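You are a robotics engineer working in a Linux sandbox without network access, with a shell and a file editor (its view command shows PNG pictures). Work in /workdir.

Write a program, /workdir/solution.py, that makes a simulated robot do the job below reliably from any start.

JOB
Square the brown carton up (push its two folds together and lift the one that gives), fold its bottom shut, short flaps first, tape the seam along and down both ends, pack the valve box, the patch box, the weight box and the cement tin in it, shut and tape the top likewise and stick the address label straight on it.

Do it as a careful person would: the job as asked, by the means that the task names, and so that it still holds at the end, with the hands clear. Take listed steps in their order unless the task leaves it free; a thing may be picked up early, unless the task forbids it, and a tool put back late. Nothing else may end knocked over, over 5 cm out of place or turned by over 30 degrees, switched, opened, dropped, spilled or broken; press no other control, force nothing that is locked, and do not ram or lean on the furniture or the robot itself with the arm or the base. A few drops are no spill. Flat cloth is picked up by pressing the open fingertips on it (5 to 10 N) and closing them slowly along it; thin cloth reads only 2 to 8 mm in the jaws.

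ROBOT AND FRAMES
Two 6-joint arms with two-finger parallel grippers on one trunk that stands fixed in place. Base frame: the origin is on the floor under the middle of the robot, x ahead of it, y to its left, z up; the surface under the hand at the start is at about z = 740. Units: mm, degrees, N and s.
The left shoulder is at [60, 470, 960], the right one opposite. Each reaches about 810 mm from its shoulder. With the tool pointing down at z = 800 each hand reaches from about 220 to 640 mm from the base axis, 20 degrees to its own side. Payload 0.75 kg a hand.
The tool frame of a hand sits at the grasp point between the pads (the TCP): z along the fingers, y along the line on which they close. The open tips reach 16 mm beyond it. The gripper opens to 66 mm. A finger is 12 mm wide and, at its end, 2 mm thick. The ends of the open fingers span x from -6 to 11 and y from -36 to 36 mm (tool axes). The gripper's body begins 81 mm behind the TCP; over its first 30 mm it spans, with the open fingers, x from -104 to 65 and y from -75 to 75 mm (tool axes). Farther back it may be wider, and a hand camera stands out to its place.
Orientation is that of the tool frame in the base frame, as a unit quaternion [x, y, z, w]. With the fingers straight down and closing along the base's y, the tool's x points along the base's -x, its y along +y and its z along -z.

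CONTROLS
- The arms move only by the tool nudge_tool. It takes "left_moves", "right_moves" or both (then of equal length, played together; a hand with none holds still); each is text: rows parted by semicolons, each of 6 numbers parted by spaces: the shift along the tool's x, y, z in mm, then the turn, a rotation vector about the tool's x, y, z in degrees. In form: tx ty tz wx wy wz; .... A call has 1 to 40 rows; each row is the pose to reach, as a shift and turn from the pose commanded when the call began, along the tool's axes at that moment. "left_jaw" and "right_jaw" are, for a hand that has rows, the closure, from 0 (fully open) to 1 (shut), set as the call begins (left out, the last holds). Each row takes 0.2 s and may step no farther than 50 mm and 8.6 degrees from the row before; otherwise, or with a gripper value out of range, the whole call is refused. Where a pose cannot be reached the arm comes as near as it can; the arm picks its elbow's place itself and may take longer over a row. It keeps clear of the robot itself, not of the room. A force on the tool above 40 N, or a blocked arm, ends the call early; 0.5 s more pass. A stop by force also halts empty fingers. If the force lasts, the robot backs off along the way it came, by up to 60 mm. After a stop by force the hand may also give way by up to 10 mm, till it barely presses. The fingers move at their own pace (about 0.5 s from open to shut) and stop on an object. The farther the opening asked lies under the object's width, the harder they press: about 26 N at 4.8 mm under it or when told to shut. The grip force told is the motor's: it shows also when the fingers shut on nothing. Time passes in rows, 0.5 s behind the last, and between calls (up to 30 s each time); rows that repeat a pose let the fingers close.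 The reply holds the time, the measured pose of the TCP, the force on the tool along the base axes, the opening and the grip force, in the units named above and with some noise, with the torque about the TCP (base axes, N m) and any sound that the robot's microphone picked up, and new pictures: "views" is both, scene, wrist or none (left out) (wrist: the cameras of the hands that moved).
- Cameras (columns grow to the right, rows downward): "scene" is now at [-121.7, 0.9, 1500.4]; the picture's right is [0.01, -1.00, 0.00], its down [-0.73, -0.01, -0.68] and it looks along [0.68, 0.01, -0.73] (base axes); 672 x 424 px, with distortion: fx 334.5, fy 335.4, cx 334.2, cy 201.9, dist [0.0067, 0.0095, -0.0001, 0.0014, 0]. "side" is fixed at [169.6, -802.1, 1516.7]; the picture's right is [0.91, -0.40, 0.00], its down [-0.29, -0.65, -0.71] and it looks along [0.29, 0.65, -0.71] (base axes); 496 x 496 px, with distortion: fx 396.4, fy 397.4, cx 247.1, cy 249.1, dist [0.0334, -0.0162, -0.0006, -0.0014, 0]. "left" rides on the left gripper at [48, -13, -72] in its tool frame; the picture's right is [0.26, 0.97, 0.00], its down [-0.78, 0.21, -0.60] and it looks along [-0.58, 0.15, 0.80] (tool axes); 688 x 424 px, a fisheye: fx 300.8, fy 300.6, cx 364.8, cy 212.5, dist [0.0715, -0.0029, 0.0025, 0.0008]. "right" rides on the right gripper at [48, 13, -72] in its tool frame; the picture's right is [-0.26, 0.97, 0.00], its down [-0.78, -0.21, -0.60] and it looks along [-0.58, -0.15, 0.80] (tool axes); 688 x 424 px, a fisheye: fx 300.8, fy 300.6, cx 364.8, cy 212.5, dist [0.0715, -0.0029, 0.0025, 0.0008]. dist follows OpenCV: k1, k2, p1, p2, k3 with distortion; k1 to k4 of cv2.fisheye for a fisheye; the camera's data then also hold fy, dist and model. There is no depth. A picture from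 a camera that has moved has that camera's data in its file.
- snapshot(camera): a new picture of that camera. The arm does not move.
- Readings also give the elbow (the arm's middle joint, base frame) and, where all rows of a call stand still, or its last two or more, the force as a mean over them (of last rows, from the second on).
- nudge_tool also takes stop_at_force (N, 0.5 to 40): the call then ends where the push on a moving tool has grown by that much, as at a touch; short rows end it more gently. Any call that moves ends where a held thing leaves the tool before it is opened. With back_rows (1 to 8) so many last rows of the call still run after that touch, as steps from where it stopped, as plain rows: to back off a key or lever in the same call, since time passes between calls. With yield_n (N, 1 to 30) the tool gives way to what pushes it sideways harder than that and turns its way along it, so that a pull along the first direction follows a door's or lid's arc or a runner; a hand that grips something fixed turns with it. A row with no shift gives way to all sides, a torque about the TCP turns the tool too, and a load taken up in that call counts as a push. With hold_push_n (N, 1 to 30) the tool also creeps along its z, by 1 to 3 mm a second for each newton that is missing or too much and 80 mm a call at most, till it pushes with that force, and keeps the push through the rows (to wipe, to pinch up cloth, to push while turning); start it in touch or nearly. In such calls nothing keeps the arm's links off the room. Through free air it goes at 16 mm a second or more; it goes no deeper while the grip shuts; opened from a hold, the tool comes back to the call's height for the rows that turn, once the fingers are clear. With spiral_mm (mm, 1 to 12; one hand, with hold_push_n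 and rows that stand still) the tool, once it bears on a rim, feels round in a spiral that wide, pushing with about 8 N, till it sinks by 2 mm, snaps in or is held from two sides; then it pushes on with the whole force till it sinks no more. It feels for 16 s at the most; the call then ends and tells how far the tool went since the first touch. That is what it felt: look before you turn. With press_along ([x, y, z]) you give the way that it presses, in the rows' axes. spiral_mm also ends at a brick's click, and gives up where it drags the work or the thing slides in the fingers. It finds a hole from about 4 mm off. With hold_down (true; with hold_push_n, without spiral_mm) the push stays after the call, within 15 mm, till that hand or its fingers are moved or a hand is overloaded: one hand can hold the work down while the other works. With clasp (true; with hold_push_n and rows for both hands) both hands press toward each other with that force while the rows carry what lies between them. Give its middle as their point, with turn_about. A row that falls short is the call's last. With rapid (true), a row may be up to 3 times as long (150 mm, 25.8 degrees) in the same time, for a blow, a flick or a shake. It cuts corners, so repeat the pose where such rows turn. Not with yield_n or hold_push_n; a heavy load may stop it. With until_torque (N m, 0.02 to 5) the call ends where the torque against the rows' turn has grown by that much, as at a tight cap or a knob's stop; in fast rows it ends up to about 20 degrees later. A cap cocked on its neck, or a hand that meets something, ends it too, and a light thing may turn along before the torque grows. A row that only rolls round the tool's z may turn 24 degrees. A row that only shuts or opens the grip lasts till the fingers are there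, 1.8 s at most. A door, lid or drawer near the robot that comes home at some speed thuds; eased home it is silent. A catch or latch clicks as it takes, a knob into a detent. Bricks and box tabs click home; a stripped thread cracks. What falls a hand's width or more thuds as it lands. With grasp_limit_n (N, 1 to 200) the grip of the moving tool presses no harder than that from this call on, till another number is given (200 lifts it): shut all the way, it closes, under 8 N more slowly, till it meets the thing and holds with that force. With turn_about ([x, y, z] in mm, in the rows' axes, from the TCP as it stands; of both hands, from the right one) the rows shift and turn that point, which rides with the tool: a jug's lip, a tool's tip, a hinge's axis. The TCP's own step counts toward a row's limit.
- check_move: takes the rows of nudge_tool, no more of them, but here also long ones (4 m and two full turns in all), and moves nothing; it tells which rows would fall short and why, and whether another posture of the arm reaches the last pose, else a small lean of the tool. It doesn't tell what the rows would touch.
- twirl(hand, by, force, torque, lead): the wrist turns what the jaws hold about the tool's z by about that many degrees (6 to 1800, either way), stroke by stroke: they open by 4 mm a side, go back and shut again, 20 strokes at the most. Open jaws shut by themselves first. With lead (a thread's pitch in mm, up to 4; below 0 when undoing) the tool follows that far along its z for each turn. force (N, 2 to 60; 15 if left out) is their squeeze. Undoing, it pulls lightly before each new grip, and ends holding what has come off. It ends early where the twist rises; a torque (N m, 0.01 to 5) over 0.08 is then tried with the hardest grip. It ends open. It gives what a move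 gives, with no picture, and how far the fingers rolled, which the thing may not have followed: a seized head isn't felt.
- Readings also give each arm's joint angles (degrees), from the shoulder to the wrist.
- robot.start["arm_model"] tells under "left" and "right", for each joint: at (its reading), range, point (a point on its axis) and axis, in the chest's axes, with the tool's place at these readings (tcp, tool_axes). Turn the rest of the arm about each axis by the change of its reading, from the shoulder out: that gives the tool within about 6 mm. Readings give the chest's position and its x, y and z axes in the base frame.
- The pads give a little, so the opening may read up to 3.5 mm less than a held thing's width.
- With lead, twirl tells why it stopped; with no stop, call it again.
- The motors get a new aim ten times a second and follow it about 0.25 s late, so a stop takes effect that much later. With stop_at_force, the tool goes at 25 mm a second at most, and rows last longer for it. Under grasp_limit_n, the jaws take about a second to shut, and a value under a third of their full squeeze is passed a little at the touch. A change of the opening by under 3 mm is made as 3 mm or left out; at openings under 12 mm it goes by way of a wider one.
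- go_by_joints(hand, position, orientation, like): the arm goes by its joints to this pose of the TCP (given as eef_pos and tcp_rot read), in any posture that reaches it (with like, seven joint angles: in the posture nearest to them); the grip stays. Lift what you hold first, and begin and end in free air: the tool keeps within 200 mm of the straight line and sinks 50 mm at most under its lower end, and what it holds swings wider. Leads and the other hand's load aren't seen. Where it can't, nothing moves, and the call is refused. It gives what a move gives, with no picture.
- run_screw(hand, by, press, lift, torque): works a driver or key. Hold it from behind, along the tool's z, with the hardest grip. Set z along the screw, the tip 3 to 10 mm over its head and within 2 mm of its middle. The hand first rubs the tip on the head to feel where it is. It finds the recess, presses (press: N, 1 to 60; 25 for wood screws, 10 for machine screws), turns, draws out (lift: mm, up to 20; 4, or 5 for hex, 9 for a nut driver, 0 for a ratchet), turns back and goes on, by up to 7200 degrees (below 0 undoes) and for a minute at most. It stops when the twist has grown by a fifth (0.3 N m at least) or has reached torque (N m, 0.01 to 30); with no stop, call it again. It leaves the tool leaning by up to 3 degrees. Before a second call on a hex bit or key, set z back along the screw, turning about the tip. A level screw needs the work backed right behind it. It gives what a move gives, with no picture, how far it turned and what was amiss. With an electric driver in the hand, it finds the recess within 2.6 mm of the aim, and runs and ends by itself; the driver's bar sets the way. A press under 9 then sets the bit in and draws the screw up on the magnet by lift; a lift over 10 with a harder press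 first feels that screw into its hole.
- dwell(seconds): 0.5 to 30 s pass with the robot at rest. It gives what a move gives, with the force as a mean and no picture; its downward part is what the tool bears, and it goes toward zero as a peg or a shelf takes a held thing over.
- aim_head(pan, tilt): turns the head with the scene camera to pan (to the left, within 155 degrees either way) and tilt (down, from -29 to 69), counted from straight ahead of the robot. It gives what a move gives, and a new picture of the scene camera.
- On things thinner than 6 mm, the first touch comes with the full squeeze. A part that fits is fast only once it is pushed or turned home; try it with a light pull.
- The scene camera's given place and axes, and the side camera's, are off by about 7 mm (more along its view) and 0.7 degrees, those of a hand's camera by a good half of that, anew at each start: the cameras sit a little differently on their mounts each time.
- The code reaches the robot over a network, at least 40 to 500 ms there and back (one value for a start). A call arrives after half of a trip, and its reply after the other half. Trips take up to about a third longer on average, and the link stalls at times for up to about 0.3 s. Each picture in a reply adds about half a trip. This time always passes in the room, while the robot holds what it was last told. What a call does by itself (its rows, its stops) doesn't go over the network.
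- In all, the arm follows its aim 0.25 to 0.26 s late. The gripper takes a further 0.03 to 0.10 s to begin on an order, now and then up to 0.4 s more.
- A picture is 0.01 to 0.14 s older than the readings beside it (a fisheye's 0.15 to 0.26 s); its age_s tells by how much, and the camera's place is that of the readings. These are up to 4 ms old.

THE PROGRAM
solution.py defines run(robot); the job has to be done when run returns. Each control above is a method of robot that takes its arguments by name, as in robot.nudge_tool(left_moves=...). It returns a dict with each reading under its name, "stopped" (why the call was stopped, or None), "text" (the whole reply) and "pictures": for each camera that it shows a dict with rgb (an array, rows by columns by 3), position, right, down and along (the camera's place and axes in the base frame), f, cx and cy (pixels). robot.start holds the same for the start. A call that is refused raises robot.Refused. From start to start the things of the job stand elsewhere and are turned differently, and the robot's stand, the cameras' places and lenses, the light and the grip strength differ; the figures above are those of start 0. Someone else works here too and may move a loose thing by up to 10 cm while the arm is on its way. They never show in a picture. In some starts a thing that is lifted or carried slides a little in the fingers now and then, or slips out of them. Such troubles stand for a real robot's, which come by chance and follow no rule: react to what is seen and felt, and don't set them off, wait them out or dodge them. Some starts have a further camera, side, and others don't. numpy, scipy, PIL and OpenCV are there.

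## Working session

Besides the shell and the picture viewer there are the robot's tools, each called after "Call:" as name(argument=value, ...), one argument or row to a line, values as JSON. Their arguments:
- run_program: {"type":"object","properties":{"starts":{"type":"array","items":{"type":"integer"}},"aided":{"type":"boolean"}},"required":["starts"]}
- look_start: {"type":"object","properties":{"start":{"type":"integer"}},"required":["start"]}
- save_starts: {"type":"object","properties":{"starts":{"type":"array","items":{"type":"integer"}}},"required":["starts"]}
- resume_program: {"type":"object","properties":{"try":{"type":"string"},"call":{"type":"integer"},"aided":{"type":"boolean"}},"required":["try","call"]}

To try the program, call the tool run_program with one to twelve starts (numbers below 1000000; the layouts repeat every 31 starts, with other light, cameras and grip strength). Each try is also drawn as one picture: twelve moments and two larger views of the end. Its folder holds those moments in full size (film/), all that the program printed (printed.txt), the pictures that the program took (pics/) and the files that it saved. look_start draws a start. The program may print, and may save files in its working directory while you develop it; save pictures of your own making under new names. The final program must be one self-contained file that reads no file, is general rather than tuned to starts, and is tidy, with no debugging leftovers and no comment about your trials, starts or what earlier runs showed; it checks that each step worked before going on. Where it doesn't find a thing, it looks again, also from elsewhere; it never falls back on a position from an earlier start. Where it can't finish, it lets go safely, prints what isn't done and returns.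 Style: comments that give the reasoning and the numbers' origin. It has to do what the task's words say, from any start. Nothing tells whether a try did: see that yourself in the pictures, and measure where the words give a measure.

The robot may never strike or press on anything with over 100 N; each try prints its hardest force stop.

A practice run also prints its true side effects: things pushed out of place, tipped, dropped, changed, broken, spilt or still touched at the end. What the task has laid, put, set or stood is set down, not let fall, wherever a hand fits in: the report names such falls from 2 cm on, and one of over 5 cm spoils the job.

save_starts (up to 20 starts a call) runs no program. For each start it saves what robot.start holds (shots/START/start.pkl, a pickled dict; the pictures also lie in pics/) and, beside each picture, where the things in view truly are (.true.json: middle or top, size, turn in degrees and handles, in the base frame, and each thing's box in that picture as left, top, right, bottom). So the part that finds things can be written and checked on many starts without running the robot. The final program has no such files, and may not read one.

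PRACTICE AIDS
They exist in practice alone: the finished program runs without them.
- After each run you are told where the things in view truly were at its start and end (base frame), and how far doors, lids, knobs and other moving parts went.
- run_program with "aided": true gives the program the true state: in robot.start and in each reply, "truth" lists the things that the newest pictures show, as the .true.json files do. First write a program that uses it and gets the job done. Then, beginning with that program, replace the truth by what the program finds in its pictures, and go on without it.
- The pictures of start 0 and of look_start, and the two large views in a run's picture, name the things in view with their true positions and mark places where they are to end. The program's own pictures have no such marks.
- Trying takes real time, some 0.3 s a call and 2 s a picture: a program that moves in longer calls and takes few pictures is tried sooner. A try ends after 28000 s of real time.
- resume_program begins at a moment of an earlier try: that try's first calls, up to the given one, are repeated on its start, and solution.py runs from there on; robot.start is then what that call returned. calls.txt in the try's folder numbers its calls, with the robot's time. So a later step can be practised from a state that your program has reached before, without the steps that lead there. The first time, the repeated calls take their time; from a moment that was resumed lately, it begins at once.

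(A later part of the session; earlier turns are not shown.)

```bash
cd /workdir && cat src/d_things.py src/e_room.py src/f_moves.py
```

```text
# ---------------------------------------------------------------- the things
# Sizes were measured on the things themselves. The carton's walls are 240 x 170 inside and 3.5 thick.

HALF_LONG, HALF_SHORT, FLAP = 122.0, 87.0, 85.0     # to the middle of the card
SHORT_DROP = 4.0                                    # the short flaps are hinged this much nearer the middle
ON_FLAPS, ON_BOTTOM = 187.0, 103.0                  # height of the upper long hinges, upside down and upright
FLAT_LONG, FLAT_HALF = 411.0, 136.0


def outline_of(panel):
    return [(panel[k], panel[(k + 1) % 4]) for k in range(4)]


def flat_model(x):
    """The flat carton. x: the middle of its left fold and its yaw; the carton lies toward that frame's -y."""
    frame = level(*x[:3], TABLE + 9)
    top = np.array([(-FLAT_HALF, 0, -3), (FLAT_HALF, 0, -3), (FLAT_HALF, -FLAT_LONG, 2), (-FLAT_HALF, -FLAT_LONG, 2)])
    slots = [((s * 52, -170, 3), (s * FLAT_HALF, -170, 3)) for s in (1, -1)]
    return at(frame, np.array(outline_of(top) + slots)), at(frame, top[None])


def tube(frame, depth, skew, flaps):
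    """Lines and panels of the opened carton. The frame is in the middle of one opening, with y along the seam and
    z out of the carton. flaps: how far the flaps at +y, -y, +x and -x are folded in; skew: degrees off square."""
    wide = (HALF_SHORT + 1) * vec(cos(skew), sin(skew), 0)
    long = (HALF_LONG + 1) * Y
    lines, panels = [], []
    for out, along, drop, angle in zip((long, -long, wide, -wide), (wide, wide, long, long), (SHORT_DROP, SHORT_DROP, 0, 0), flaps):
        inward = -unit(out - along * (out @ along) / (along @ along))
        hinge, foot, side = out - drop * Z, out - (depth - drop * (depth > 150)) * Z, along - 3 * unit(along)
        tip = hinge + FLAP * (Z * cos(angle) + inward * sin(angle))
        panels += [(foot - along, foot + along, hinge + along, hinge - along), (hinge - side, hinge + side, tip + side, tip - side)]
        lines += [(foot - along, foot + along)] + outline_of(panels[-1])
    lines += [(i * long + j * wide - depth * Z, i * long + j * wide) for i in (1, -1) for j in (1, -1)]
    return at(frame, np.array(lines)), at(frame, np.array(panels))


def standing_model(height):
    """x: place and yaw, skew, and the four upper flaps."""
    return lambda x: tube(level(*x[:3], TABLE + height), height, x[3], x[4:])


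def lying_frame(x):
    """The frame of the opening that faces the robot, for a carton on its side. x: place, yaw and skew."""
    return level(*x[:3], TABLE + 2 + HALF_SHORT * cos(x[3])) @ pose(-51 * X, rot(Y, -90))


def lying_model(x):
    return tube(lying_frame(x), ON_FLAPS, x[3], (0, 0, 0, 0))


# The goods: length, width and height, and the colour that each is known by.
VALVE, PATCH, WEIGHT, TIN = "valve box", "patch box", "weight box", "cement tin"
GOODS = {VALVE: (85, 48, 42), PATCH: (80, 52, 32), WEIGHT: (70, 45, 34), TIN: (50, 50, 52)}
COLOUR = {VALVE: "green", PATCH: "red", WEIGHT: "blue", TIN: "yellow"}
# The tape gun lies on its side. Its frame is on the roller, x toward the nose and y toward the roll.
GUN_MIDDLE = TABLE + 29
HANDLE = block((-295, -168), (22, 44), (-17, 17))
HUB = ring(-105, 59, 37, [25], 20)
# The label lies on the feeder, x toward its heading; the peel bar sticks out beside its free end.
FEEDER_TOP = TABLE + 75
LABEL_HALF = vec(57, 38)
LABEL_WHITE = np.vstack([block((-57, 57), (-38, 38), [0]), block((-32, -24), (-50, 50), [0])])


def corners_of(name):
    a, b, h = GOODS[name]
    return ring(0, 0, a / 2, (0, h), 20) if name == TIN else block((-a / 2, a / 2), (-b / 2, b / 2), (0, h))


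def fit_patches(view, outlines, corners, floor, fits_here, yaws):
    """Fits a shape, whose frame is at the height floor, to each patch. Returns (mean miss, frame), best first."""
    found = []
    for outline in outlines:
        middle = view.at_height(outline, floor + corners[:, 2].mean()).mean(0)
        if fits_here(middle) and view.holds(outline, 1).all():
            guesses = [(*(middle - rot(Z, yaw) @ corners.mean(0))[:2], yaw) for yaw in yaws]
            x, miss = fit_outline(view, outline, lambda x: at(level(*x, floor), corners), guesses, vec(99, 99, 60))
            found.append((miss, level(*x, floor)))
    return sorted(found, key=lambda f: f[0])


def find_good(view, name, fits_here, floor=TABLE):
    # The tin's white lid reaches 25 mm from its yellow tag.
    print_reach = 32 * view.f[0] / (view.eye[2] - floor - GOODS[name][2])
    outlines = blobs(view, COLOUR[name], print_reach)
    return fit_patches(view, outlines, corners_of(name), floor, fits_here, (0,) if name == TIN else (0, 60, 120))


def find_gun(view):
    """The gun's frame from its red handle and its red hub, or None."""
    outlines = blobs(view, "red")
    handles, hubs = (fit_patches(view, outlines, shape - shape.mean(0) * (1, 1, 0), GUN_MIDDLE, lambda p: p[1] < -150, yaws)
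                     for shape, yaws in ((HANDLE, (-50, 0, 50)), (HUB, (0,))))
    apart = (HUB.mean(0) - HANDLE.mean(0)) * (1, 1, 0)
    pairs = [(a + b + abs(norm(hub[:3, 3] - handle[:3, 3]) - norm(apart)), handle[:3, 3], hub[:3, 3])
             for a, handle in handles for b, hub in hubs]
    miss, handle, hub = min(pairs, key=lambda p: p[0], default=(99, None, None))
    if miss > 20:
        return None
    turn = rot(Z, math.degrees(math.atan2(*(hub - handle)[1::-1]) - math.atan2(apart[1], apart[0])))
    return pose((handle + hub) / 2 - turn @ (HUB.mean(0) + HANDLE.mean(0)) * (0.5, 0.5, 0), turn)


def rim(radius, height, first, last):
    points = [(-105 + radius * cos(a), 59 + radius * sin(a), height) for a in np.linspace(first, last, 1 + (last - first) // 12)]
    return list(zip(points, points[1:]))


def held_gun_model(tool):
    """The rims of the tape roll, as far as the holding hand's camera sees them. x: as for on_handle."""
    lines = np.array(rim(55, 24, 100, 290) + rim(38, 24, 110, 280) + rim(55, -24, 140, 260))
    handle = np.array([[(-295, 21, 17), (-166, 21, 17), (-166, 45, 17), (-295, 45, 17)]])
    return lambda x: tuple(at(tool @ inv(on_handle(*x)), part) for part in (lines, handle))


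def label_model(height):
    def model(x):
        sheet = at(level(*x, height), np.array([(1, 1, 0), (1, -1, 0), (-1, -1, 0), (-1, 1, 0)]) * (*LABEL_HALF, 0))
        return np.array(outline_of(sheet)), []
    return model


def find_label(view, height, white, yaw, fits_here):
    """The label's frame, or None."""
    found = fit_patches(view, blobs(view, "white"), white, height, fits_here, (yaw - 25, yaw + 25))
    if not found or found[0][0] > 8:
        return None
    x, _ = fit_edges([view], label_model(height), (*found[0][1][:2, 3], yaw_of(found[0][1])), (4, 4, 4), (3, 2))
    return level(*x, height)


# ---------------------------------------------------------------- what is where, and keeping clear of it

# The hand as balls (x, y, z, radius in the tool's frame), from the sizes given and from pictures of it.
# A finger thickens from 2 mm at its end to 42 mm; its balls are (x, how far outside the pad, z, radius).
FINGER = [(x, out, z, r) for out, z, r in ((0, 13, 3), (3.5, 2, 4.5), (6.5, -12, 7)) for x in (-3, 8)] + [(2, 10, -32, 12), (0, 14, -58, 18)]
BODY = ([(x, y, -96, 16) for x in (-10, 10) for y in (-60, -30, 0, 30, 60)]
        + [(50, 0, -98, 16), (-45, 0, -112, 22), (-83, 0, -113, 22), (0, 0, -135, 38), (0, 0, -190, 40)])
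# The gun with its roll, in its own frame.
GUN_BALLS = np.array([(0, 0, 0, 27), (-40, 22, 0, 30), (-105, 59, 0, 58), (-150, 10, 0, 30), (-230, 33, 0, 22), (-280, 33, 0, 22)], float)


def placed(t, balls):
    return np.column_stack([at(t, balls[:, :3]), balls[:, 3]])


def hand_balls(hand, poses, opening=OPEN):
    own = [(x, s * (opening / 2 + out), z, r) for s in (1, -1) for x, out, z, r in FINGER] + BODY + [(50, 13 * MIRROR[hand], -76, 16)]
    return np.vstack([placed(t, np.array(own, float)) for t in poses])


def arm_balls(arm, q):
    elbow, wrist, tool = links(arm.hand, q)
    forearm = [(*(elbow + s * (wrist - elbow)), 42) for s in np.linspace(0, 0.85, 6)]
    return np.vstack([forearm, hand_balls(arm.hand, [tool], arm.jaw)] + ([] if arm.load is None else [placed(tool, arm.load)]))


def points_as_balls(points, radius=0.0):
    return np.column_stack([points, np.full(len(points), radius)])


class Solid:
    """An upright box in a frame, from corner low to corner high, with its upright edges rounded by round_by."""

    def __init__(self, frame, low, high, round_by=0.0):
        self.into = inv(frame @ pose(np.add(low, high) / 2))
        self.half = np.subtract(high, low) / 2 - (round_by, round_by, 0)
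        self.round_by = round_by

    def clearance(self, balls):
        d = np.abs(at(self.into, balls[:, :3])) - self.half
        flat = np.hypot(*np.maximum(d[:, :2], 0).T) + np.minimum(d[:, :2].max(1), 0) - self.round_by
        away = np.hypot(np.maximum(flat, 0), np.maximum(d[:, 2], 0)) + np.minimum(np.maximum(flat, d[:, 2]), 0)
        return float(np.min(away - balls[:, 3], initial=999))


def good_solid(name, frame):
    a, b, h = GOODS[name]
    return Solid(frame, (-a / 2, -b / 2, 0), (a / 2, b / 2, h), a / 2 if name == TIN else 0)


def gun_solids(frame):
    return [Solid(frame, (-159, 5, -29), (-51, 113, 29), 54), Solid(frame, (-295, 20, -29), (-160, 46, 18)),
            Solid(frame, (-180, -12, -29), (12, 32, 26))]


def feeder_solids(label):
    return [Solid(label, (-34, -60, -75), (86, 60, 2)), Solid(label, (-58, -39, -3), (0, 39, 2))]


class Room:
    """solids holds a list of Solid under each name."""

    def __init__(self):
        base = np.eye(4)
        self.front = self.left = None
        self.solids = {"stand": [Solid(base, (-400, -900, 0), (172, 900, 835))],
                       # The picture board and the stock cartons; nothing of the job lies as far back.
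                       "back": [Solid(base, (672, -1200, 0), (1200, 900, 1150))]}

    def clearance(self, balls, skip=(), only=None):
        names = [name for name in only or self.solids if name in self.solids and name not in skip]
        return min((solid.clearance(balls) for name in names for solid in self.solids[name]), default=999.0)

    def map_bench(self, view, known):
        """Finds the bench's front and left edges, and whatever else stands on it. known: point clouds to leave out."""
        xs, ys = np.arange(190, 670, 5.0), np.arange(-950, 750, 5.0)
        pixels = view.pixel(grid(xs, ys, [TABLE])).reshape(len(xs), len(ys), 2)
        wood = colour_mask(view, "wood").astype(np.uint8)
        for points in known:
            cv2.fillConvexPoly(wood, cv2.convexHull(view.pixel(points).round().astype(np.int32)), 1)
        bare = (view.read(pixels, wood) > 0) & view.holds(pixels)
        bare = cv2.morphologyEx(bare.astype(np.uint8), cv2.MORPH_OPEN, disc(5)) > 0
        # The top's front face is wood too, and seems to add a little.
        self.front = np.median(xs[bare[:, np.abs(ys + 200) < 300].argmax(0)]) + 5
        self.left = np.median(ys[::-1][bare[xs > self.front + 20, ::-1].argmax(1)])
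        taken = ~bare & (xs > self.front + 20)[:, None] & (ys < self.left - 15) & (ys > self.left - 1280)
        taken = cv2.morphologyEx(cv2.morphologyEx(taken.astype(np.uint8), cv2.MORPH_OPEN, disc(5)), cv2.MORPH_CLOSE, disc(9))
        self.solids["spares"] = []
        for contour in cv2.findContours(taken, cv2.RETR_EXTERNAL, cv2.CHAIN_APPROX_NONE)[0]:
            if cv2.contourArea(contour) > 80:
                points = np.column_stack([xs[contour[:, 0, 1]], ys[contour[:, 0, 0]], np.full(len(contour), TABLE)])
                middle, radius = cv2.minEnclosingCircle(np.float32(points[:, :2]))
                # A patch includes the bench that the thing hides; a spare roll of tape is taken at its real size.
                x, miss = fit_outline(view, view.pixel(points), lambda x: ring(*x, 54, (TABLE, TABLE + 48)), [middle], 99)
                if miss < 9:
                    middle, radius = x, 57
                self.solids["spares"].append(Solid(level(*middle, 0), (-radius, -radius, 0), (radius, radius, 50), radius))


def raised(q):
    return q - vec(0, 20, 0, 0, 0, 0)


def drawn_in(q):
    """The wrist 1300 mm up and near the shoulder: there the hand clears the open carton however it is turned."""
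    return np.r_[q[0], -15, 95, q[3:]]


def aside(q, bend):
    return np.r_[10, -15, 95, q[3], bend, q[5]]


class Mover(Bot):
    """The robot in its room: it finds ways that touch nothing."""

    def __init__(self, robot):
        super().__init__(robot)
        self.room = Room()

    def room_for(self, hand, q, skip=()):
        """How near the arm comes to anything, the bench and the other arm included."""
        balls = arm_balls(self.arm[hand], q)
        other = self.arm[R if hand == L else L]
        others = arm_balls(other, other.q)
        apart = np.linalg.norm(balls[:, None, :3] - others[:, :3], axis=2) - balls[:, 3:] - others[:, 3]
        return min(self.room.clearance(balls, skip), apart.min(), np.min(balls[:, 2] - balls[:, 3]) - TABLE)

    def go(self, hand, goal, skip=()):
        """To the joint angles goal, by the first of several ways that leaves room."""
        arm = self.arm[hand]
        start = arm.aimed_joints()
        out, back = [raised(start), drawn_in(start)], [drawn_in(goal), raised(goal)]
        if start[4] * goal[4] > 0:
            detours = [[], out[:1], back[1:], out[:1] + back[1:], out + back, out + [aside(start, start[4]), aside(goal, goal[4])] + back]
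        else:
            # With the wrist nearly straight, the hand stays almost in place while the wrist turns over.
            over = [aside(start, math.copysign(25, start[4])), aside(goal, math.copysign(25, goal[4]))]
            detours = [out[:1] + over + back[1:], out + over + back]
        wanted = min(25, min(self.room_for(hand, q, skip) for q in (start, goal)) - 3)
        tried = []
        for detour in detours:
            route = [start] + [q for q in detour if slack_of_joints(hand, q) > 0] + [goal]
            room = min(self.room_for(hand, a + (b - a) * s, skip) for a, b in zip(route, route[1:])
                       for s in np.linspace(0, 1, 2 + int(np.abs(b - a).max() // 4)))
            tried.append((room, route))
            if room >= wanted:
                break
        room, route = max(tried, key=lambda t: t[0])
        if room < min(wanted, 5):
            raise Trouble(f"no free way for the {hand} arm")
        poses = []
        for a, b in zip(route, route[1:]):
            if a[4] * b[4] > 0:
                poses += joint_line(hand, a, b)
            else:
                self.send({hand: poses})
                self.jump(hand, b)
                poses = []
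        self.send({hand: poses})

    def travel(self, hand, path, bend=None, skip=()):
        """To the first of the poses, in a posture that carries through all of them. bend: the sign of the wrist's."""
        now = self.arm[hand].q
        options = [(slack, q) for slack, q in ways(hand, path) if slack > -2 and (bend is None or bend * q[4] > 0)]
        if not options:
            raise Trouble(f"the {hand} arm can't reach {path[0][:3, 3].round()}")
        self.go(hand, max(options, key=lambda o: min(o[0], 10) - 0.01 * np.abs(o[1] - now).sum())[1], skip)

    def clear_off(self, *hands):
        """High up and out of the head camera's view of the bench."""
        for hand in hands:
            q = self.arm[hand].aimed_joints()
            self.go(hand, aside(q, math.copysign(45, q[4])))


# ---------------------------------------------------------------- the hands' poses for each step
# flat is the frame on the bench under the flat carton's left fold; top is that of the opened carton (see tube).

def flat_balls(flat):
    return points_as_balls(dots(flat_model((*flat[:2, 3], yaw_of(flat)))[0][:4], [12, 18, 12, 18])[0] - 4 * Z, 6)


def carton_balls(top, depth, above):
    """The carton's walls, from depth under the frame to above over it."""
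    rim = [(x, y) for x in np.linspace(-84, 84, 7) for y in np.linspace(-119, 119, 9) if abs(x) == 84 or abs(y) == 119]
    return placed(top, np.array([(x, y, z, 6) for x, y in rim for z in np.linspace(6 - depth, above - 6, 8)]))


def on_flat(point, height):
    """The right hand's shut fingertips on the flat carton; steep, so that the pads are on the card."""
    return tips((*point[:2], TABLE + 13 + height), lean(12, Y), Y)


def dragged(flat, point, shift):
    """The flat carton's frames as a fingertip drags it: it swings in behind the finger like a trailer.

    Its friction acts as if spread 135 mm round a point 185 mm from the left fold (from drags at nine points)."""
    frames, count = [flat], math.ceil(norm(shift) / 15)
    for k in range(count):
        lever = point + shift * k / count - at(frames[-1], (0, -185, 0))
        turn = math.degrees(np.cross(lever, shift / count)[2] / (135 ** 2 + lever @ lever))
        frames.append(pose(point + shift * (k + 1) / count, rot(Z, turn)) @ pose(-point - shift * k / count) @ frames[-1])
    return frames


def at_left_fold(flat, out, height, slant=22):
    return flat @ tips((0, out, height), lean(slant, -Y), -Y)


def at_right_fold(flat, out, height):
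    return flat @ tips((0, -FLAT_LONG - out, height), lean(25, Y), Y)


def raising(flat, angle):
    """The right fingers carry the raised fold round its wall's lower hinge.

    Only a push toward the other fold opens the carton without tipping it, so the fingers come upright and take the
    fold on their sides. They aim some way into it, as the arm gives 1 mm for each newton."""
    along = lean(np.interp(angle, (15, 40, 60), (25, 0, -8)), Y)
    fold = vec(0, -241 - 170 * cos(angle) + np.interp(angle, (15, 40, 90), (19, 9, 3)), 5 + 170 * sin(angle))
    return flat @ tips(fold + np.interp(angle, (40, 80), (2, 14)) * along, along, Y)


def shearing(base, angle, out=0, back=False):
    """One hand's tips low on one wall, the other's high on the other: the pair bends the lying carton over.
    base is the frame under the middle of the wall that it lies on."""
    left, right = (150, 85) if back else (90, 155)
    return {L: base @ tips((0, 120 + out - left * cos(angle), 2 + left * sin(angle)), lean(72, -Y), -Y),
            R: base @ tips((0, -120 - out - right * cos(angle), 2 + right * sin(angle)), lean(65 if back else 10, Y), Y)}


def lying_spot(flat):
    """The carton is let slide to the right as it is bent over, so that the left hand needs no more room."""
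    return flat @ pose(-170 * Y)


def squaring_paths(flat):
    bent = [shearing(flat @ pose(-120 * Y), 90), shearing(lying_spot(flat), 135), shearing(lying_spot(flat), 85, 30)]
    return {L: [at_left_fold(flat, 10, 70), at_left_fold(flat, 10, 6), at_left_fold(flat, 2, 9, 50)] + [b[L] for b in bent],
            R: [at_right_fold(flat, 14, 70), at_right_fold(flat, 14, 7)] + [raising(flat, a) for a in (20, 40, 60, 90)] + [b[R] for b in bent]}


def on_long_flap(side, angle, radius, along, off=0.0):
    return vec(side * (HALF_SHORT - radius * sin(angle) + off * cos(angle)), along, radius * cos(angle) + off * sin(angle))


def pushing_short(top, hand, angle, off=3.5):
    """Both open fingertips on the outside of the short flap at that hand's end, 60 mm from its hinge."""
    side = -MIRROR[hand]
    point = (0, side * (HALF_LONG - 60 * sin(angle) + off * cos(angle)), 60 * cos(angle) + off * sin(angle) - SHORT_DROP)
    return top @ tips(point, lean(35, -side * Y), side * Y)


def wedging(top, height):
    """The right hand's open fingers between the short flaps' edges. The lean lifts its mount over the far long flap."""
    return top @ tips((5, 0, height), lean(10, X), X)


def pinching(top, angle, depth=22):
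    """The left hand takes the far long flap by its left edge, so that a roll of the wrist folds it."""
    return top @ tips(on_long_flap(1, angle, 66, 120 - depth), -Y, vec(-sin(angle), 0, cos(angle)))


def straddling(top, angle, along, off=-1.0):
    """The right hand's open fingers lie across the seam: one tip folds the near long flap, the other ends on the far one."""
    return top @ tips(on_long_flap(-1, angle, HALF_SHORT - OPEN / 2, along, off) + OPEN / 2 * X, lean(10, Y), -Y)


def holding_seam(top, height):
    """The left hand's open fingers, one on each long flap; it leans far over to leave the gun room."""
    return top @ tips((0, 20, height), lean(50, -Y), -Z)


def holding_aside(top, height):
    """The left hand's shut fingers on the far long flap, near its hinge and clear of the gun's way."""
    return top @ tips((66, 68, height), lean(60, vec(-1, -1.2, 0)), Z)


def on_handle(slant, twist=0, along=-192, height=-5):
    """The right hand on the gun's handle, in the gun's frame. A pinch can't keep the gun from tipping; so the hand
    slants toward the nose, and the handle's tail comes to rest against the palm."""
    return pose((along, 33, height), rot(Z, twist) @ axes(lean(slant, X), -Y))


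def rolling(top, along, height, pitch, across=0.0):
    """The gun's frame with its roller over the seam. At pitch 0 its nose points to the carton's -y, at 90 down."""
    return top @ pose((across, along, height), axes(-X, x=-Y * cos(pitch) - Z * sin(pitch)))


def standing_path(lying, standing):
    """The right hand takes the upper long flap's edge and tips the carton up over its far lower edge, then turns it.
    At first it points a little down, to stay over the robot's own stand."""
    yaw, path = math.degrees(math.atan2(-lying[0, 1], lying[1, 1])), []
    for share in np.linspace(0, 1, 21):
        angle, way = 90 * min(1, share / 0.75), max(0, share - 0.4) / 0.6
        turn = rot(Z, yaw + way * (yaw_of(standing) - yaw)) @ rot(Y, angle - 90)
        place = (1 - way) * at(lying, -51 * Z) + way * standing[:3, 3] + 51 * turn[:, 2]
        top = pose((*place[:2], TABLE + (HALF_SHORT + 2) * cos(angle) + ON_FLAPS * sin(angle)), turn)
        path.append(top @ tips((HALF_SHORT, 0, FLAP - 24), lean(max(0, 10 - angle), -X), Y))
    return [backed(path[0], 55)] + path


def grasps(name):
    """(slant, tool pose in the good's frame): across its width, the pads' middle over its middle, the mount up."""
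    height = max(GOODS[name][2] - 24, 11)
    for yaw in range(0, 360, 30 if name == TIN else 180):
        way = vec(cos(yaw), sin(yaw), 0)
        for slant in (12, 24, 0, 36):
            yield slant, tips(height * Z + 11 * sin(slant) * way, lean(slant, way), way)


def good_balls(name):
    a, b, h = GOODS[name]
    if name == TIN:
        return points_as_balls(ring(0, 0, 15, (10, h - 10), 8), 10)
    return points_as_balls(grid(np.linspace(8 - a / 2, a / 2 - 8, 5), np.linspace(8 - b / 2, b / 2 - 8, 3), (8, h - 8)), 9)
```

```bash
cd /workdir && cat src/g_job.py
```

```text
# ---------------------------------------------------------------- the job

FIXED = ("stand", "back", "spares", "feeder", "gun")


def tries(count, attempt, recover):
    """Repeats a step that has run into trouble."""
    for left in range(count, 0, -1):
        try:
            return attempt()
        except Trouble as trouble:
            print("again:", trouble)  # dev
            if left == 1:
                raise
            recover()


def on_bench(point):
    return 200 < point[0] < 670 and -420 < point[1] < 700


class Job:
    def __init__(self, robot):
        self.bot = Mover(robot)
        self.goods, self.packed = {}, []
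        self.gun = self.label = self.flat = self.top = None
        self.squaring_spot = self.taping_spot = self.packing_spot = self.sweep = None

    @property
    def room(self):
        return self.bot.room

    def steps(self):
        return [("look round", self.look_round), ("make room", self.make_room), ("slide", self.slide_flat),
                ("square", self.square_up), ("stand", self.stand_up), ("short", self.fold_short), ("long", self.fold_long)]

    # ------------------------------------------------------------ looking

    def note_good(self, name, frame):
        self.goods[name] = frame
        self.room.solids[name] = [good_solid(name, frame)]
        t = Spy.T.get(name)  # dev
        log(name, frame[:2, 3], round(yaw_of(frame)), t and ("err", frame[:2, 3] - t["centre"][:2], round(wrap(yaw_of(frame) - t["yaw"], 180)), t["tilt"]))  # dev

    def note_gun(self, frame):
        self.gun = frame
        self.room.solids["gun"] = gun_solids(frame)

    def see_flat(self, view, guess, reach, turn):
        x, support = locate(view, flat_model, [guess], reach, turn, (8, 8, 3))
        log("flat", x, "%.2f" % support, carton_words())  # dev
        if support < 0.4:
            raise Trouble("the flat carton isn't seen")
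        self.flat = level(*x)
        self.room.solids["carton"] = [Solid(self.flat, (-FLAT_HALF, -FLAT_LONG, 0), (FLAT_HALF, 0, 14))]

    def look_round(self):
        bot = self.bot
        bot.survey()
        log(bot.errors)  # dev
        bot.clear_off(L, R)
        view = bot.see()
        self.see_flat(view, (450, -20, 0), (140, 180), 36)
        for name in GOODS:
            found = find_good(view, name, on_bench)
            if not found:
                raise Trouble(f"the {name} isn't seen")
            self.note_good(name, found[0][1])
        gun = find_gun(view)
        self.label = find_label(view, FEEDER_TOP, LABEL_WHITE, 0, lambda p: p[0] > 400 and on_bench(p))
        if gun is None or self.label is None:
            raise Trouble("the tape gun or the label isn't seen")
        self.note_gun(gun)
        self.room.solids["feeder"] = feeder_solids(self.label)
        self.room.map_bench(view, [at(frame, corners_of(name)) for name, frame in self.goods.items()]
                            + [at(self.label, block((-58, 90), (-62, 62), (-75, 0))),
                               at(gun, np.vstack([ring(-105, 59, 56, (-29, 29)), HANDLE, block((-180, 12), (-12, 32), (-29, 26))]))])

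    # ------------------------------------------------------------ planning

    def margin(self, paths, names=FIXED):
        """How well the hands can follow their poses: mm of room, or twice the degrees of joint slack if that is less."""
        return min(min(self.room.clearance(hand_balls(hand, chain(path, 40, 20)), only=names), 2 * ease(hand, path))
                   for hand, path in paths.items())

    def squaring_margin(self, flat, names=FIXED):
        margin = self.room.clearance(flat_balls(flat), only=names)
        margin = margin if margin < 0 else min(margin, self.margin(squaring_paths(flat), names))
        lying = lying_frame((*lying_spot(flat)[:2, 3], yaw_of(flat), 0))
        return margin if margin < 0 else min(margin, self.margin({R: standing_path(lying, self.taping_spot)}, names))

    def next_drag(self, flat, names=FIXED):
        """(point, shift, frames) of the drag that brings the flat carton nearest to its spot and touches least."""
        goal, options = flat_balls(self.squaring_spot)[:, :3], []
        for spot in grid((0, -90, 90), (-40, -110, -185, -240, -330), [0]):
            point = at(flat, spot)
            way = at(self.squaring_spot, spot) - point
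            for aside_by in (0, 20, -20) if point[0] > self.room.front + 20 else ():
                shift = way * min(1, 70 / (norm(way) + 1)) + aside_by * Y
                frames = dragged(flat, point, shift)
                balls = [flat_balls(frame) for frame in frames[1:]]
                if norm(shift) > 8:
                    squeeze = max(0, 10 - self.room.clearance(np.vstack(balls), only=names))
                    options.append((np.linalg.norm(balls[-1][:, :3] - goal, axis=1).mean() + 2 * squeeze, point, shift, frames))
        for _, point, shift, frames in sorted(options, key=lambda o: o[0]):
            if self.margin({R: [on_flat(point, 60), on_flat(point, 0), on_flat(point + shift, 0)]}) > 6:
                return point, shift, frames
        raise Trouble("the flat carton is out of reach")

    def plan(self):
        """Chooses where the carton is squared up, and notes all the room that the work will take."""
        front = self.room.front
        self.taping_spot = level(max(375, front + 105), -190, 35, TABLE + ON_FLAPS)
        self.packing_spot = level(max(340, front + 80), -70, 20, TABLE + ON_BOTTOM)
        spots = grid(np.arange(max(365, front + 70), 450, 15), np.arange(-96, 110, 12), (0, 10, -10))
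        best = 0
        for spot in sorted(spots, key=lambda s: norm((s - (385, -60, 5)) * (1, 0.6, 3))):
            margin = self.squaring_margin(level(*spot))
            if margin > best:
                best, self.squaring_spot = margin, level(*spot)
            if best > 14:
                break
        if best < 4:
            raise Trouble("no room to square the carton up")
        frames = [self.flat]
        for _ in range(6):
            if gap(frames[-1], self.squaring_spot)[0] > 10 or gap(frames[-1], self.squaring_spot)[1] > 3:
                frames += self.next_drag(frames[-1])[2]
        balls = [flat_balls(frame) for frame in frames]
        balls += [hand_balls(hand, chain(path, 20, 10)) for hand, path in squaring_paths(self.squaring_spot).items()]
        balls += [carton_balls(blend(self.taping_spot, shifted(self.packing_spot, 84 * Z), s), ON_FLAPS, 0) for s in (0, 0.5, 1)]
        balls = np.vstack(balls)
        self.sweep = balls[balls[:, 2] - balls[:, 3] < TABLE + 70]
        log("plan", self.squaring_spot[:2, 3], round(yaw_of(self.squaring_spot)), "margin %.0f" % best, "front", front, self.room.left, np.array(gap(frames[-1], self.squaring_spot)), "touch %.0f" % self.room.clearance(np.vstack([flat_balls(f) for f in frames]), only=FIXED), len(frames))  # dev

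    # ------------------------------------------------------------ the goods

    def in_the_way(self, name):
        return good_solid(name, self.goods[name]).clearance(self.sweep) < 12

    def holds(self, name, frame):
        """The grasps that there are room and reach for, if the good stands at frame: (room, slant, grasp, wrist's bend)."""
        found = []
        for slant, grasp in grasps(name):
            tool = frame @ grasp
            room = self.room.clearance(hand_balls(L, [backed(tool, d) for d in (0, 20, 50, 100)]), skip=(name, "carton"))
            if room > 0:
                found += [(min(room, 10) + min(slack, 15) / 3, slant, grasp, np.sign(q[4]))
                          for slack, q in ways(L, [backed(tool, 100), tool, shifted(tool, 80 * Z)]) if slack > 2]
        return sorted(found, key=lambda f: -f[0])

    def parking(self, name):
        """A grasp and the nearest place out of the way where the good can be taken again, or None."""
        here, room = self.goods[name], self.room
        holds = self.holds(name, here)
        yaws = (yaw_of(here),) if name == TIN else (-40, 0, 45, 90, 140, 180, -135, -90)
        spots = grid(np.arange(room.front + 35, 620, 15), np.arange(60, room.left - 30, 15), yaws)
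        others = [other for other in self.goods if other != name]
        for spot in sorted(spots, key=lambda s: norm(s[:2] - here[:2, 3]) + 0.3 * abs(wrap(s[2] - yaw_of(here)))) if holds else ():
            there = level(*spot)
            balls = placed(there, good_balls(name))
            if (balls[:, 0].min() < room.front + 12 or balls[:, 1].max() > room.left - 15 or room.clearance(balls, only=FIXED) < 14
                    or room.clearance(balls, only=others) < 28 or good_solid(name, there).clearance(self.sweep) < 22):
                continue
            again = [hold for hold in self.holds(name, there) if hold[0] > 9]
            if {12, 24} <= {hold[1] for hold in again}:
                for _, _, grasp, bend in holds:
                    if any(np.allclose(grasp, hold[2]) and bend == hold[3] for hold in again):
                        return grasp, bend, there
        return None

    def take(self, name, choose):
        """Grasps a good. choose() gives (grasp, wrist's bend, where it is to go) for the good's present place.

        The hand's camera looks last, as the good may have been moved while the arm was on its way."""
        bot, arm = self.bot, self.bot.arm[L]
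        for _ in range(4):
            choice = choose()
            if choice is None:
                raise Trouble(f"no way to take the {name}")
            grasp, bend, goal = choice
            before = self.goods[name]
            tool = before @ grasp
            bot.travel(L, [backed(tool, 100), tool, shifted(tool, 80 * Z)], bend)
            bot.grip({L: OPEN}, 2)
            found = find_good(bot.see(L), name, lambda p: norm(p[:2] - before[:2, 3]) < 130)
            if not found or found[0][0] > 4:
                self.find_again(name)
                continue
            turn = 0 if name == TIN else wrap(yaw_of(found[0][1]) - yaw_of(before), 180)
            self.note_good(name, level(*found[0][1][:2, 3], yaw_of(before) + turn))
            if norm(self.goods[name][:3, 3] - before[:3, 3]) < 15 and abs(turn) < 12:
                break
        else:
            raise Trouble(f"the {name} isn't seen clearly")
        tool = self.goods[name] @ grasp
        bot.move({L: backed(tool, 40)})
        bot.settle(L)
        bot.move({L: tool}, mm=12)
        bot.settle(L)
        rep("at good", [L])  # dev
        bot.grip({L: 0}, 7, grasp_limit_n=15)
        rep("gripped", [L])  # dev
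        if not -6 < arm.width - GOODS[name][1] < 4:
            raise Trouble(f"the {name} isn't in the jaws")
        arm.load = placed(inv(grasp), good_balls(name))
        del self.room.solids[name]
        return grasp, bend, goal

    def find_again(self, name):
        self.bot.clear_off(L)
        found = find_good(self.bot.see(), name, on_bench)
        if not found:
            raise Trouble(f"the {name} isn't seen")
        self.note_good(name, found[0][1])

    def park(self, name):
        bot, arm = self.bot, self.bot.arm[L]
        grasp, bend, there = self.take(name, lambda: self.parking(name))
        tool = there @ grasp
        bot.shift({L: 80 * Z}, mm=16)
        bot.travel(L, [shifted(tool, 80 * Z), tool], bend)
        bot.move({L: shifted(tool, 15 * Z)}, mm=16)
        bot.settle(L)
        bot.move({L: shifted(tool, -3 * Z)}, mm=6)
        rep("put", [L])  # dev
        bot.grip({L: OPEN})
        arm.load = None
        bot.move({L: backed(tool, 100)}, mm=20)
        self.note_good(name, there)

    def make_room(self):
        self.plan()
        for _ in range(8):
            waiting = sorted(filter(self.in_the_way, self.goods), key=lambda name: -self.goods[name][1, 3])
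            if not waiting:
                return
            # A good that is hemmed in is freed by moving its nearest neighbour.
            near = sorted(self.goods, key=lambda name: norm(self.goods[name][:3, 3] - self.goods[waiting[0]][:3, 3]))
            name = next((name for name in waiting + near if self.parking(name)), None)
            if name is None:
                break
            self.park(name)
        raise Trouble("the goods can't be moved out of the way")

    # ------------------------------------------------------------ squaring up

    def slide_flat(self):
        """Presses on the flat carton and drags it to the chosen spot: the pads hold it better than the bench does."""
        bot, around = self.bot, FIXED + tuple(GOODS)
        bot.clear_off(L)
        for drags in range(12):
            bot.clear_off(R)
            self.see_flat(bot.see(), (*self.flat[:2, 3], yaw_of(self.flat)), (110, 110), 24)
            far, turn = gap(self.flat, self.squaring_spot)
            log("margin", self.squaring_margin(self.flat, around), far, turn)  # dev
            if far < 25 + 5 * drags and turn < 6 + drags and self.squaring_margin(self.flat, around) > 8 - drags:
                return
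            point, shift, frames = self.next_drag(self.flat, around)
            # 7 mm of give in the arm presses with about 15 N, and then the hand trails by 5 mm.
            path = [on_flat(point, 60), on_flat(point, -7), on_flat(point + shift + 4 * unit(shift), -7)]
            bot.travel(R, path)
            bot.move({R: path[1:]}, mm=12, jaws={R: 0}, rest=1)
            bot.shift({R: 70 * Z}, mm=20)
            self.flat = frames[-1]
        raise Trouble("the flat carton won't slide")

    def pry_open(self):
        """Pushes the folds together and carries the right one up, till the walls stand. Returns the flat carton's frame."""
        bot, left, right = self.bot, self.bot.arm[L], self.bot.arm[R]
        paths = squaring_paths(self.flat)
        for hand in (L, R):
            bot.travel(hand, paths[hand])
        bot.move({hand: shifted(paths[hand][1], 18 * Z) for hand in (L, R)}, jaws={L: OPEN, R: OPEN})
        bot.settle(L, R)
        # Both hands feel for the bench. The left stays pressed on it, as a stop. The right fold is 4 mm above it.
        bot.move({hand: shifted(paths[hand][1], -10 * Z) for hand in (L, R)}, mm=5)
        rep("touch")  # dev
        height = right.pose[2, 3] + 4
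        bot.move({R: pose((*right.aim[:2, 3], height), right.aim[:3, :3])})
        bot.settle(R)
        # With less than about 24 N the carton tips up without opening.
        push = self.flat[:3, 1]
        for _ in range(16):
            bot.shift({R: 5 * push + np.clip(height - right.pose[2, 3], -2, 2) * Z}, mm=3)
            lag = (right.aim - right.pose)[:3, 3] @ push
            if lag > 19 or right.force @ push < -28:
                break
        else:
            raise Trouble("the flat carton gives no hold")
        log("push", "lag %.1f" % lag, "z %.1f" % (right.pose[2, 3] - height), right.force, left.force)  # dev
        bot.shift({R: 45 * Z + 3 * push}, mm=5)
        kt("lifted"); rep("", [R])  # dev
        flat = self.flat @ pose((0, at(inv(self.flat) @ left.pose, TIP * Z)[1], 0))
        bot.move({R: [raising(flat, angle) for angle in (22, 30, 40, 48)]}, mm=6, deg=3)
        kt("48"); rep("", [R])  # dev
        # The left hand leans back, out of the rising wall's way.
        bot.move({L: at_left_fold(flat, -3, 2, 50), R: raising(flat, 56)}, mm=5, deg=3)
        bot.send({R: [raising(flat, angle) for angle in range(58, 87, 2)]})
        kt("86"); rep("", [R])  # dev
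        bot.move({L: [shifted(left.aim, 40 * Z), shearing(flat @ pose(-120 * Y), 90)[L]]}, mm=10, deg=3)
        return flat

    def bend(self, base, start, end):
        """Bends the walls from the angle start to end, and holds them while the creases set."""
        bot, home, back = self.bot, lying_spot(self.flat), end < 90
        path = [shearing(blend(base, home, s), start + s * (end - start), 0, back) for s in np.linspace(0, 1, 20)]
        bot.move({hand: [step[hand] for step in path] for hand in (L, R)}, mm=10)
        kt("bent %d" % end); rep()  # dev
        bot.call("dwell", seconds=15)
        path = [shearing(home, angle, out, back) for angle, out in ((end, 0), ((end + 90) / 2, 3), (90, 10), (90, 40))]
        bot.move({hand: [step[hand] for step in path] + [shifted(path[-1][hand], 50 * Z)] for hand in (L, R)}, mm=10)

    def see_lying(self, skews):
        """Returns the frame under the lying carton, and by how much its walls lean."""
        self.bot.clear_off(L, R)
        home = lying_spot(self.flat)
        guesses = [(*at(home, (0, HALF_SHORT * sin(skew), 0))[:2], yaw_of(home), skew) for skew in skews]
        x, support = locate(self.bot.see(), lying_model, guesses, (36, 60), 9, (8, 8, 3, 8))
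        log("lying", x, "%.2f" % support, carton_words())  # dev
        if support < 0.4:
            raise Trouble("the opened carton isn't seen")
        self.top = lying_frame(x)
        wide = 125 + abs(HALF_SHORT * sin(x[3]))
        self.room.solids["carton"] = [Solid(level(*x[:3]), (-140, -wide, 0), (140, wide, 180))]
        return level(*x[:3]) @ pose(-HALF_SHORT * sin(x[3]) * Y), x[3]

    def square_up(self):
        """The creases keep about 0.7 of a bend that is held, more or less by the card; so bend, look and bend again."""
        bot, end = self.bot, 126
        self.flat = self.pry_open()
        self.room.solids["carton"] = [Solid(lying_spot(self.flat), (-150, -150, 0), (150, 150, 180))]
        self.bend(self.flat @ pose(-120 * Y), 90, end)
        for _ in range(5):
            base, skew = self.see_lying((-30, -15, 0, 15))
            if abs(skew) < 4:
                return
            end = min(150, end - 0.8 * skew) if skew < 0 else 55
            path = [shearing(base, 90 + skew, out, skew > 0) for out in (40, 0)]
            for hand in (L, R):
                bot.travel(hand, [shifted(path[0][hand], 50 * Z), path[0][hand], shearing(lying_spot(self.flat), end, 0, skew > 0)[hand]])
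            bot.move({hand: [step[hand] for step in path] for hand in (L, R)}, mm=15)
            self.bend(base, 90 + skew, end)
        raise Trouble("the carton won't stay square")

    def stand_up(self):
        bot = self.bot
        path = standing_path(self.top, self.taping_spot)
        bot.grip({R: 44}, 1)
        bot.travel(R, path)
        bot.settle(R)
        bot.move({R: path[1]}, mm=15)
        bot.grip({R: 0})
        rep("pinched", [R])  # dev
        bot.move({R: path[2:]}, mm=12, deg=4, rest=2)
        kt("up"); rep("", [R])  # dev
        bot.grip({R: 30})
        bot.move({R: backed(path[-1], 60)}, mm=15)
        self.note_standing(self.taping_spot, FLAP)
        bot.clear_off(R)
        self.see_standing((0, 0, 0, 0), (40, 40), 12)

    def note_standing(self, top, above):
        self.top = top
        self.room.solids["carton"] = [Solid(top, (-95, -130, TABLE - top[2, 3]), (95, 130, above))]

    def see_standing(self, flaps, reach=(18, 18), turn=6):
        """Finds the standing carton again. Returns the angles of its upper flaps."""
        guess = (*self.top[:2, 3], yaw_of(self.top), 0, *flaps)
        x, support = locate(self.bot.see(), standing_model(self.top[2, 3] - TABLE), [guess], reach, turn, (8, 8, 3, 3, 8, 8, 8, 8))
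        log("standing", x, "%.2f" % support, carton_words())  # dev
        if support < 0.35:
            raise Trouble("the carton isn't seen standing")
        self.note_standing(level(*x[:3], self.top[2, 3]), FLAP * cos(np.abs(x[4:]).min()))
        return x[4:]

    # ------------------------------------------------------------ folding

    def fold_short(self):
        """Both short flaps at once, so that the pushes cancel; far past level and held there, as they spring back."""
        bot = self.bot
        arcs = {hand: [pushing_short(self.top, hand, angle) for angle in range(0, 121, 10)] for hand in (L, R)}
        for hand in (L, R):
            bot.travel(hand, [pushing_short(self.top, hand, 0, 40)] + arcs[hand])
        bot.grip({L: OPEN, R: OPEN}, 1)
        bot.settle(L, R)
        bot.move(arcs, mm=8)
        kt("short"); rep()  # dev
        bot.call("dwell", seconds=10)
        bot.move({hand: [pushing_short(self.top, hand, angle, off) for angle, off in ((100, 4), (80, 6), (50, 15), (20, 50))]
                  for hand in (L, R)}, mm=15)
        bot.clear_off(L, R)
        flaps = self.see_standing((65, 65, 0, 0))
        if flaps[:2].min() < 45:
            raise Trouble("the short flaps don't stay folded")

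    def fold_long(self):
        """The short flaps have to be level, or the long ones jam on them: the right fingers wedge them down."""
        bot, top, left, right = self.bot, self.top, self.bot.arm[L], self.bot.arm[R]
        bot.travel(R, [wedging(top, 120), wedging(top, -33), straddling(top, 0, 60), straddling(top, 90, 60), straddling(top, 90, -45)])
        bot.travel(L, [pinching(top, 0, -45)] + [pinching(top, angle) for angle in (0, 40, 80)])
        bot.move({R: wedging(top, 45)}, jaws={R: OPEN})
        bot.settle(L, R)
        bot.move({R: wedging(top, -16)}, mm=6)
        # A little give in the jaws keeps the flaps' edges from snapping past level.
        bot.grip({R: right.width - 2.5}, 2)
        bot.move({R: wedging(top, -33)}, mm=4)
        kt("wedged"); rep("", [R])  # dev
        bot.move({L: pinching(top, 0)}, mm=15)
        bot.grip({L: 0}, grasp_limit_n=200)
        rep("pinch", [L])  # dev
        bot.move({L: [pinching(top, angle) for angle in range(5, 56, 5)]})
        kt("55"); rep()  # dev
        bot.grip({R: 10})
        bot.move({R: wedging(top, 110)}, mm=15)
        bot.move({L: [pinching(top, angle) for angle in range(60, 81, 5)]})
        kt("80"); rep("", [L])  # dev
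        # The near flap is pushed close to the left hand, which keeps the carton from sliding and turning.
        beside = straddling(top, 0, 60, 28)
        bot.move({R: [shifted(beside, 56 * Z), beside]}, mm=20, deg=8, jaws={R: OPEN})
        bot.move({R: [straddling(top, angle, 60) for angle in range(0, 81, 10)]}, mm=6)
        kt("near"); rep()  # dev
        bot.call("dwell", seconds=5)
        bot.move({R: [straddling(top, 60, 60, 3), straddling(top, 40, 60, 14), straddling(top, 30, 60, 24), straddling(top, 30, -45, 24)]}, mm=15)
        kt("over"); rep("", [R])  # dev
        bot.move({R: [straddling(top, angle, -45) for angle in (40, 50, 60, 68)]}, mm=6)
        bot.move({L: pinching(top, 66)}, deg=4)
        bot.grip({L: 22})
        kt("hand over"); rep()  # dev
        bot.move({L: pinching(top, 66, -45)}, mm=12)
        bot.move({R: [straddling(top, 80, -45), straddling(top, 90, -45), straddling(top, 90, -45, -10)]}, mm=5, rest=2)
        kt("shut"); rep("", [R])  # dev
        self.note_standing(top, 2)
        bot.grip({L: OPEN}, 1)
        bot.travel(L, [holding_seam(top, 50), holding_seam(top, -35)])
        bot.settle(L)
        bot.move({L: holding_seam(top, -30)}, mm=8, rest=2)
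        kt("held"); rep()  # dev
        bot.shift({R: 70 * Z}, mm=12)
        kt("alone"); rep("", [L])  # dev
        bot.see(L)  # dev
```

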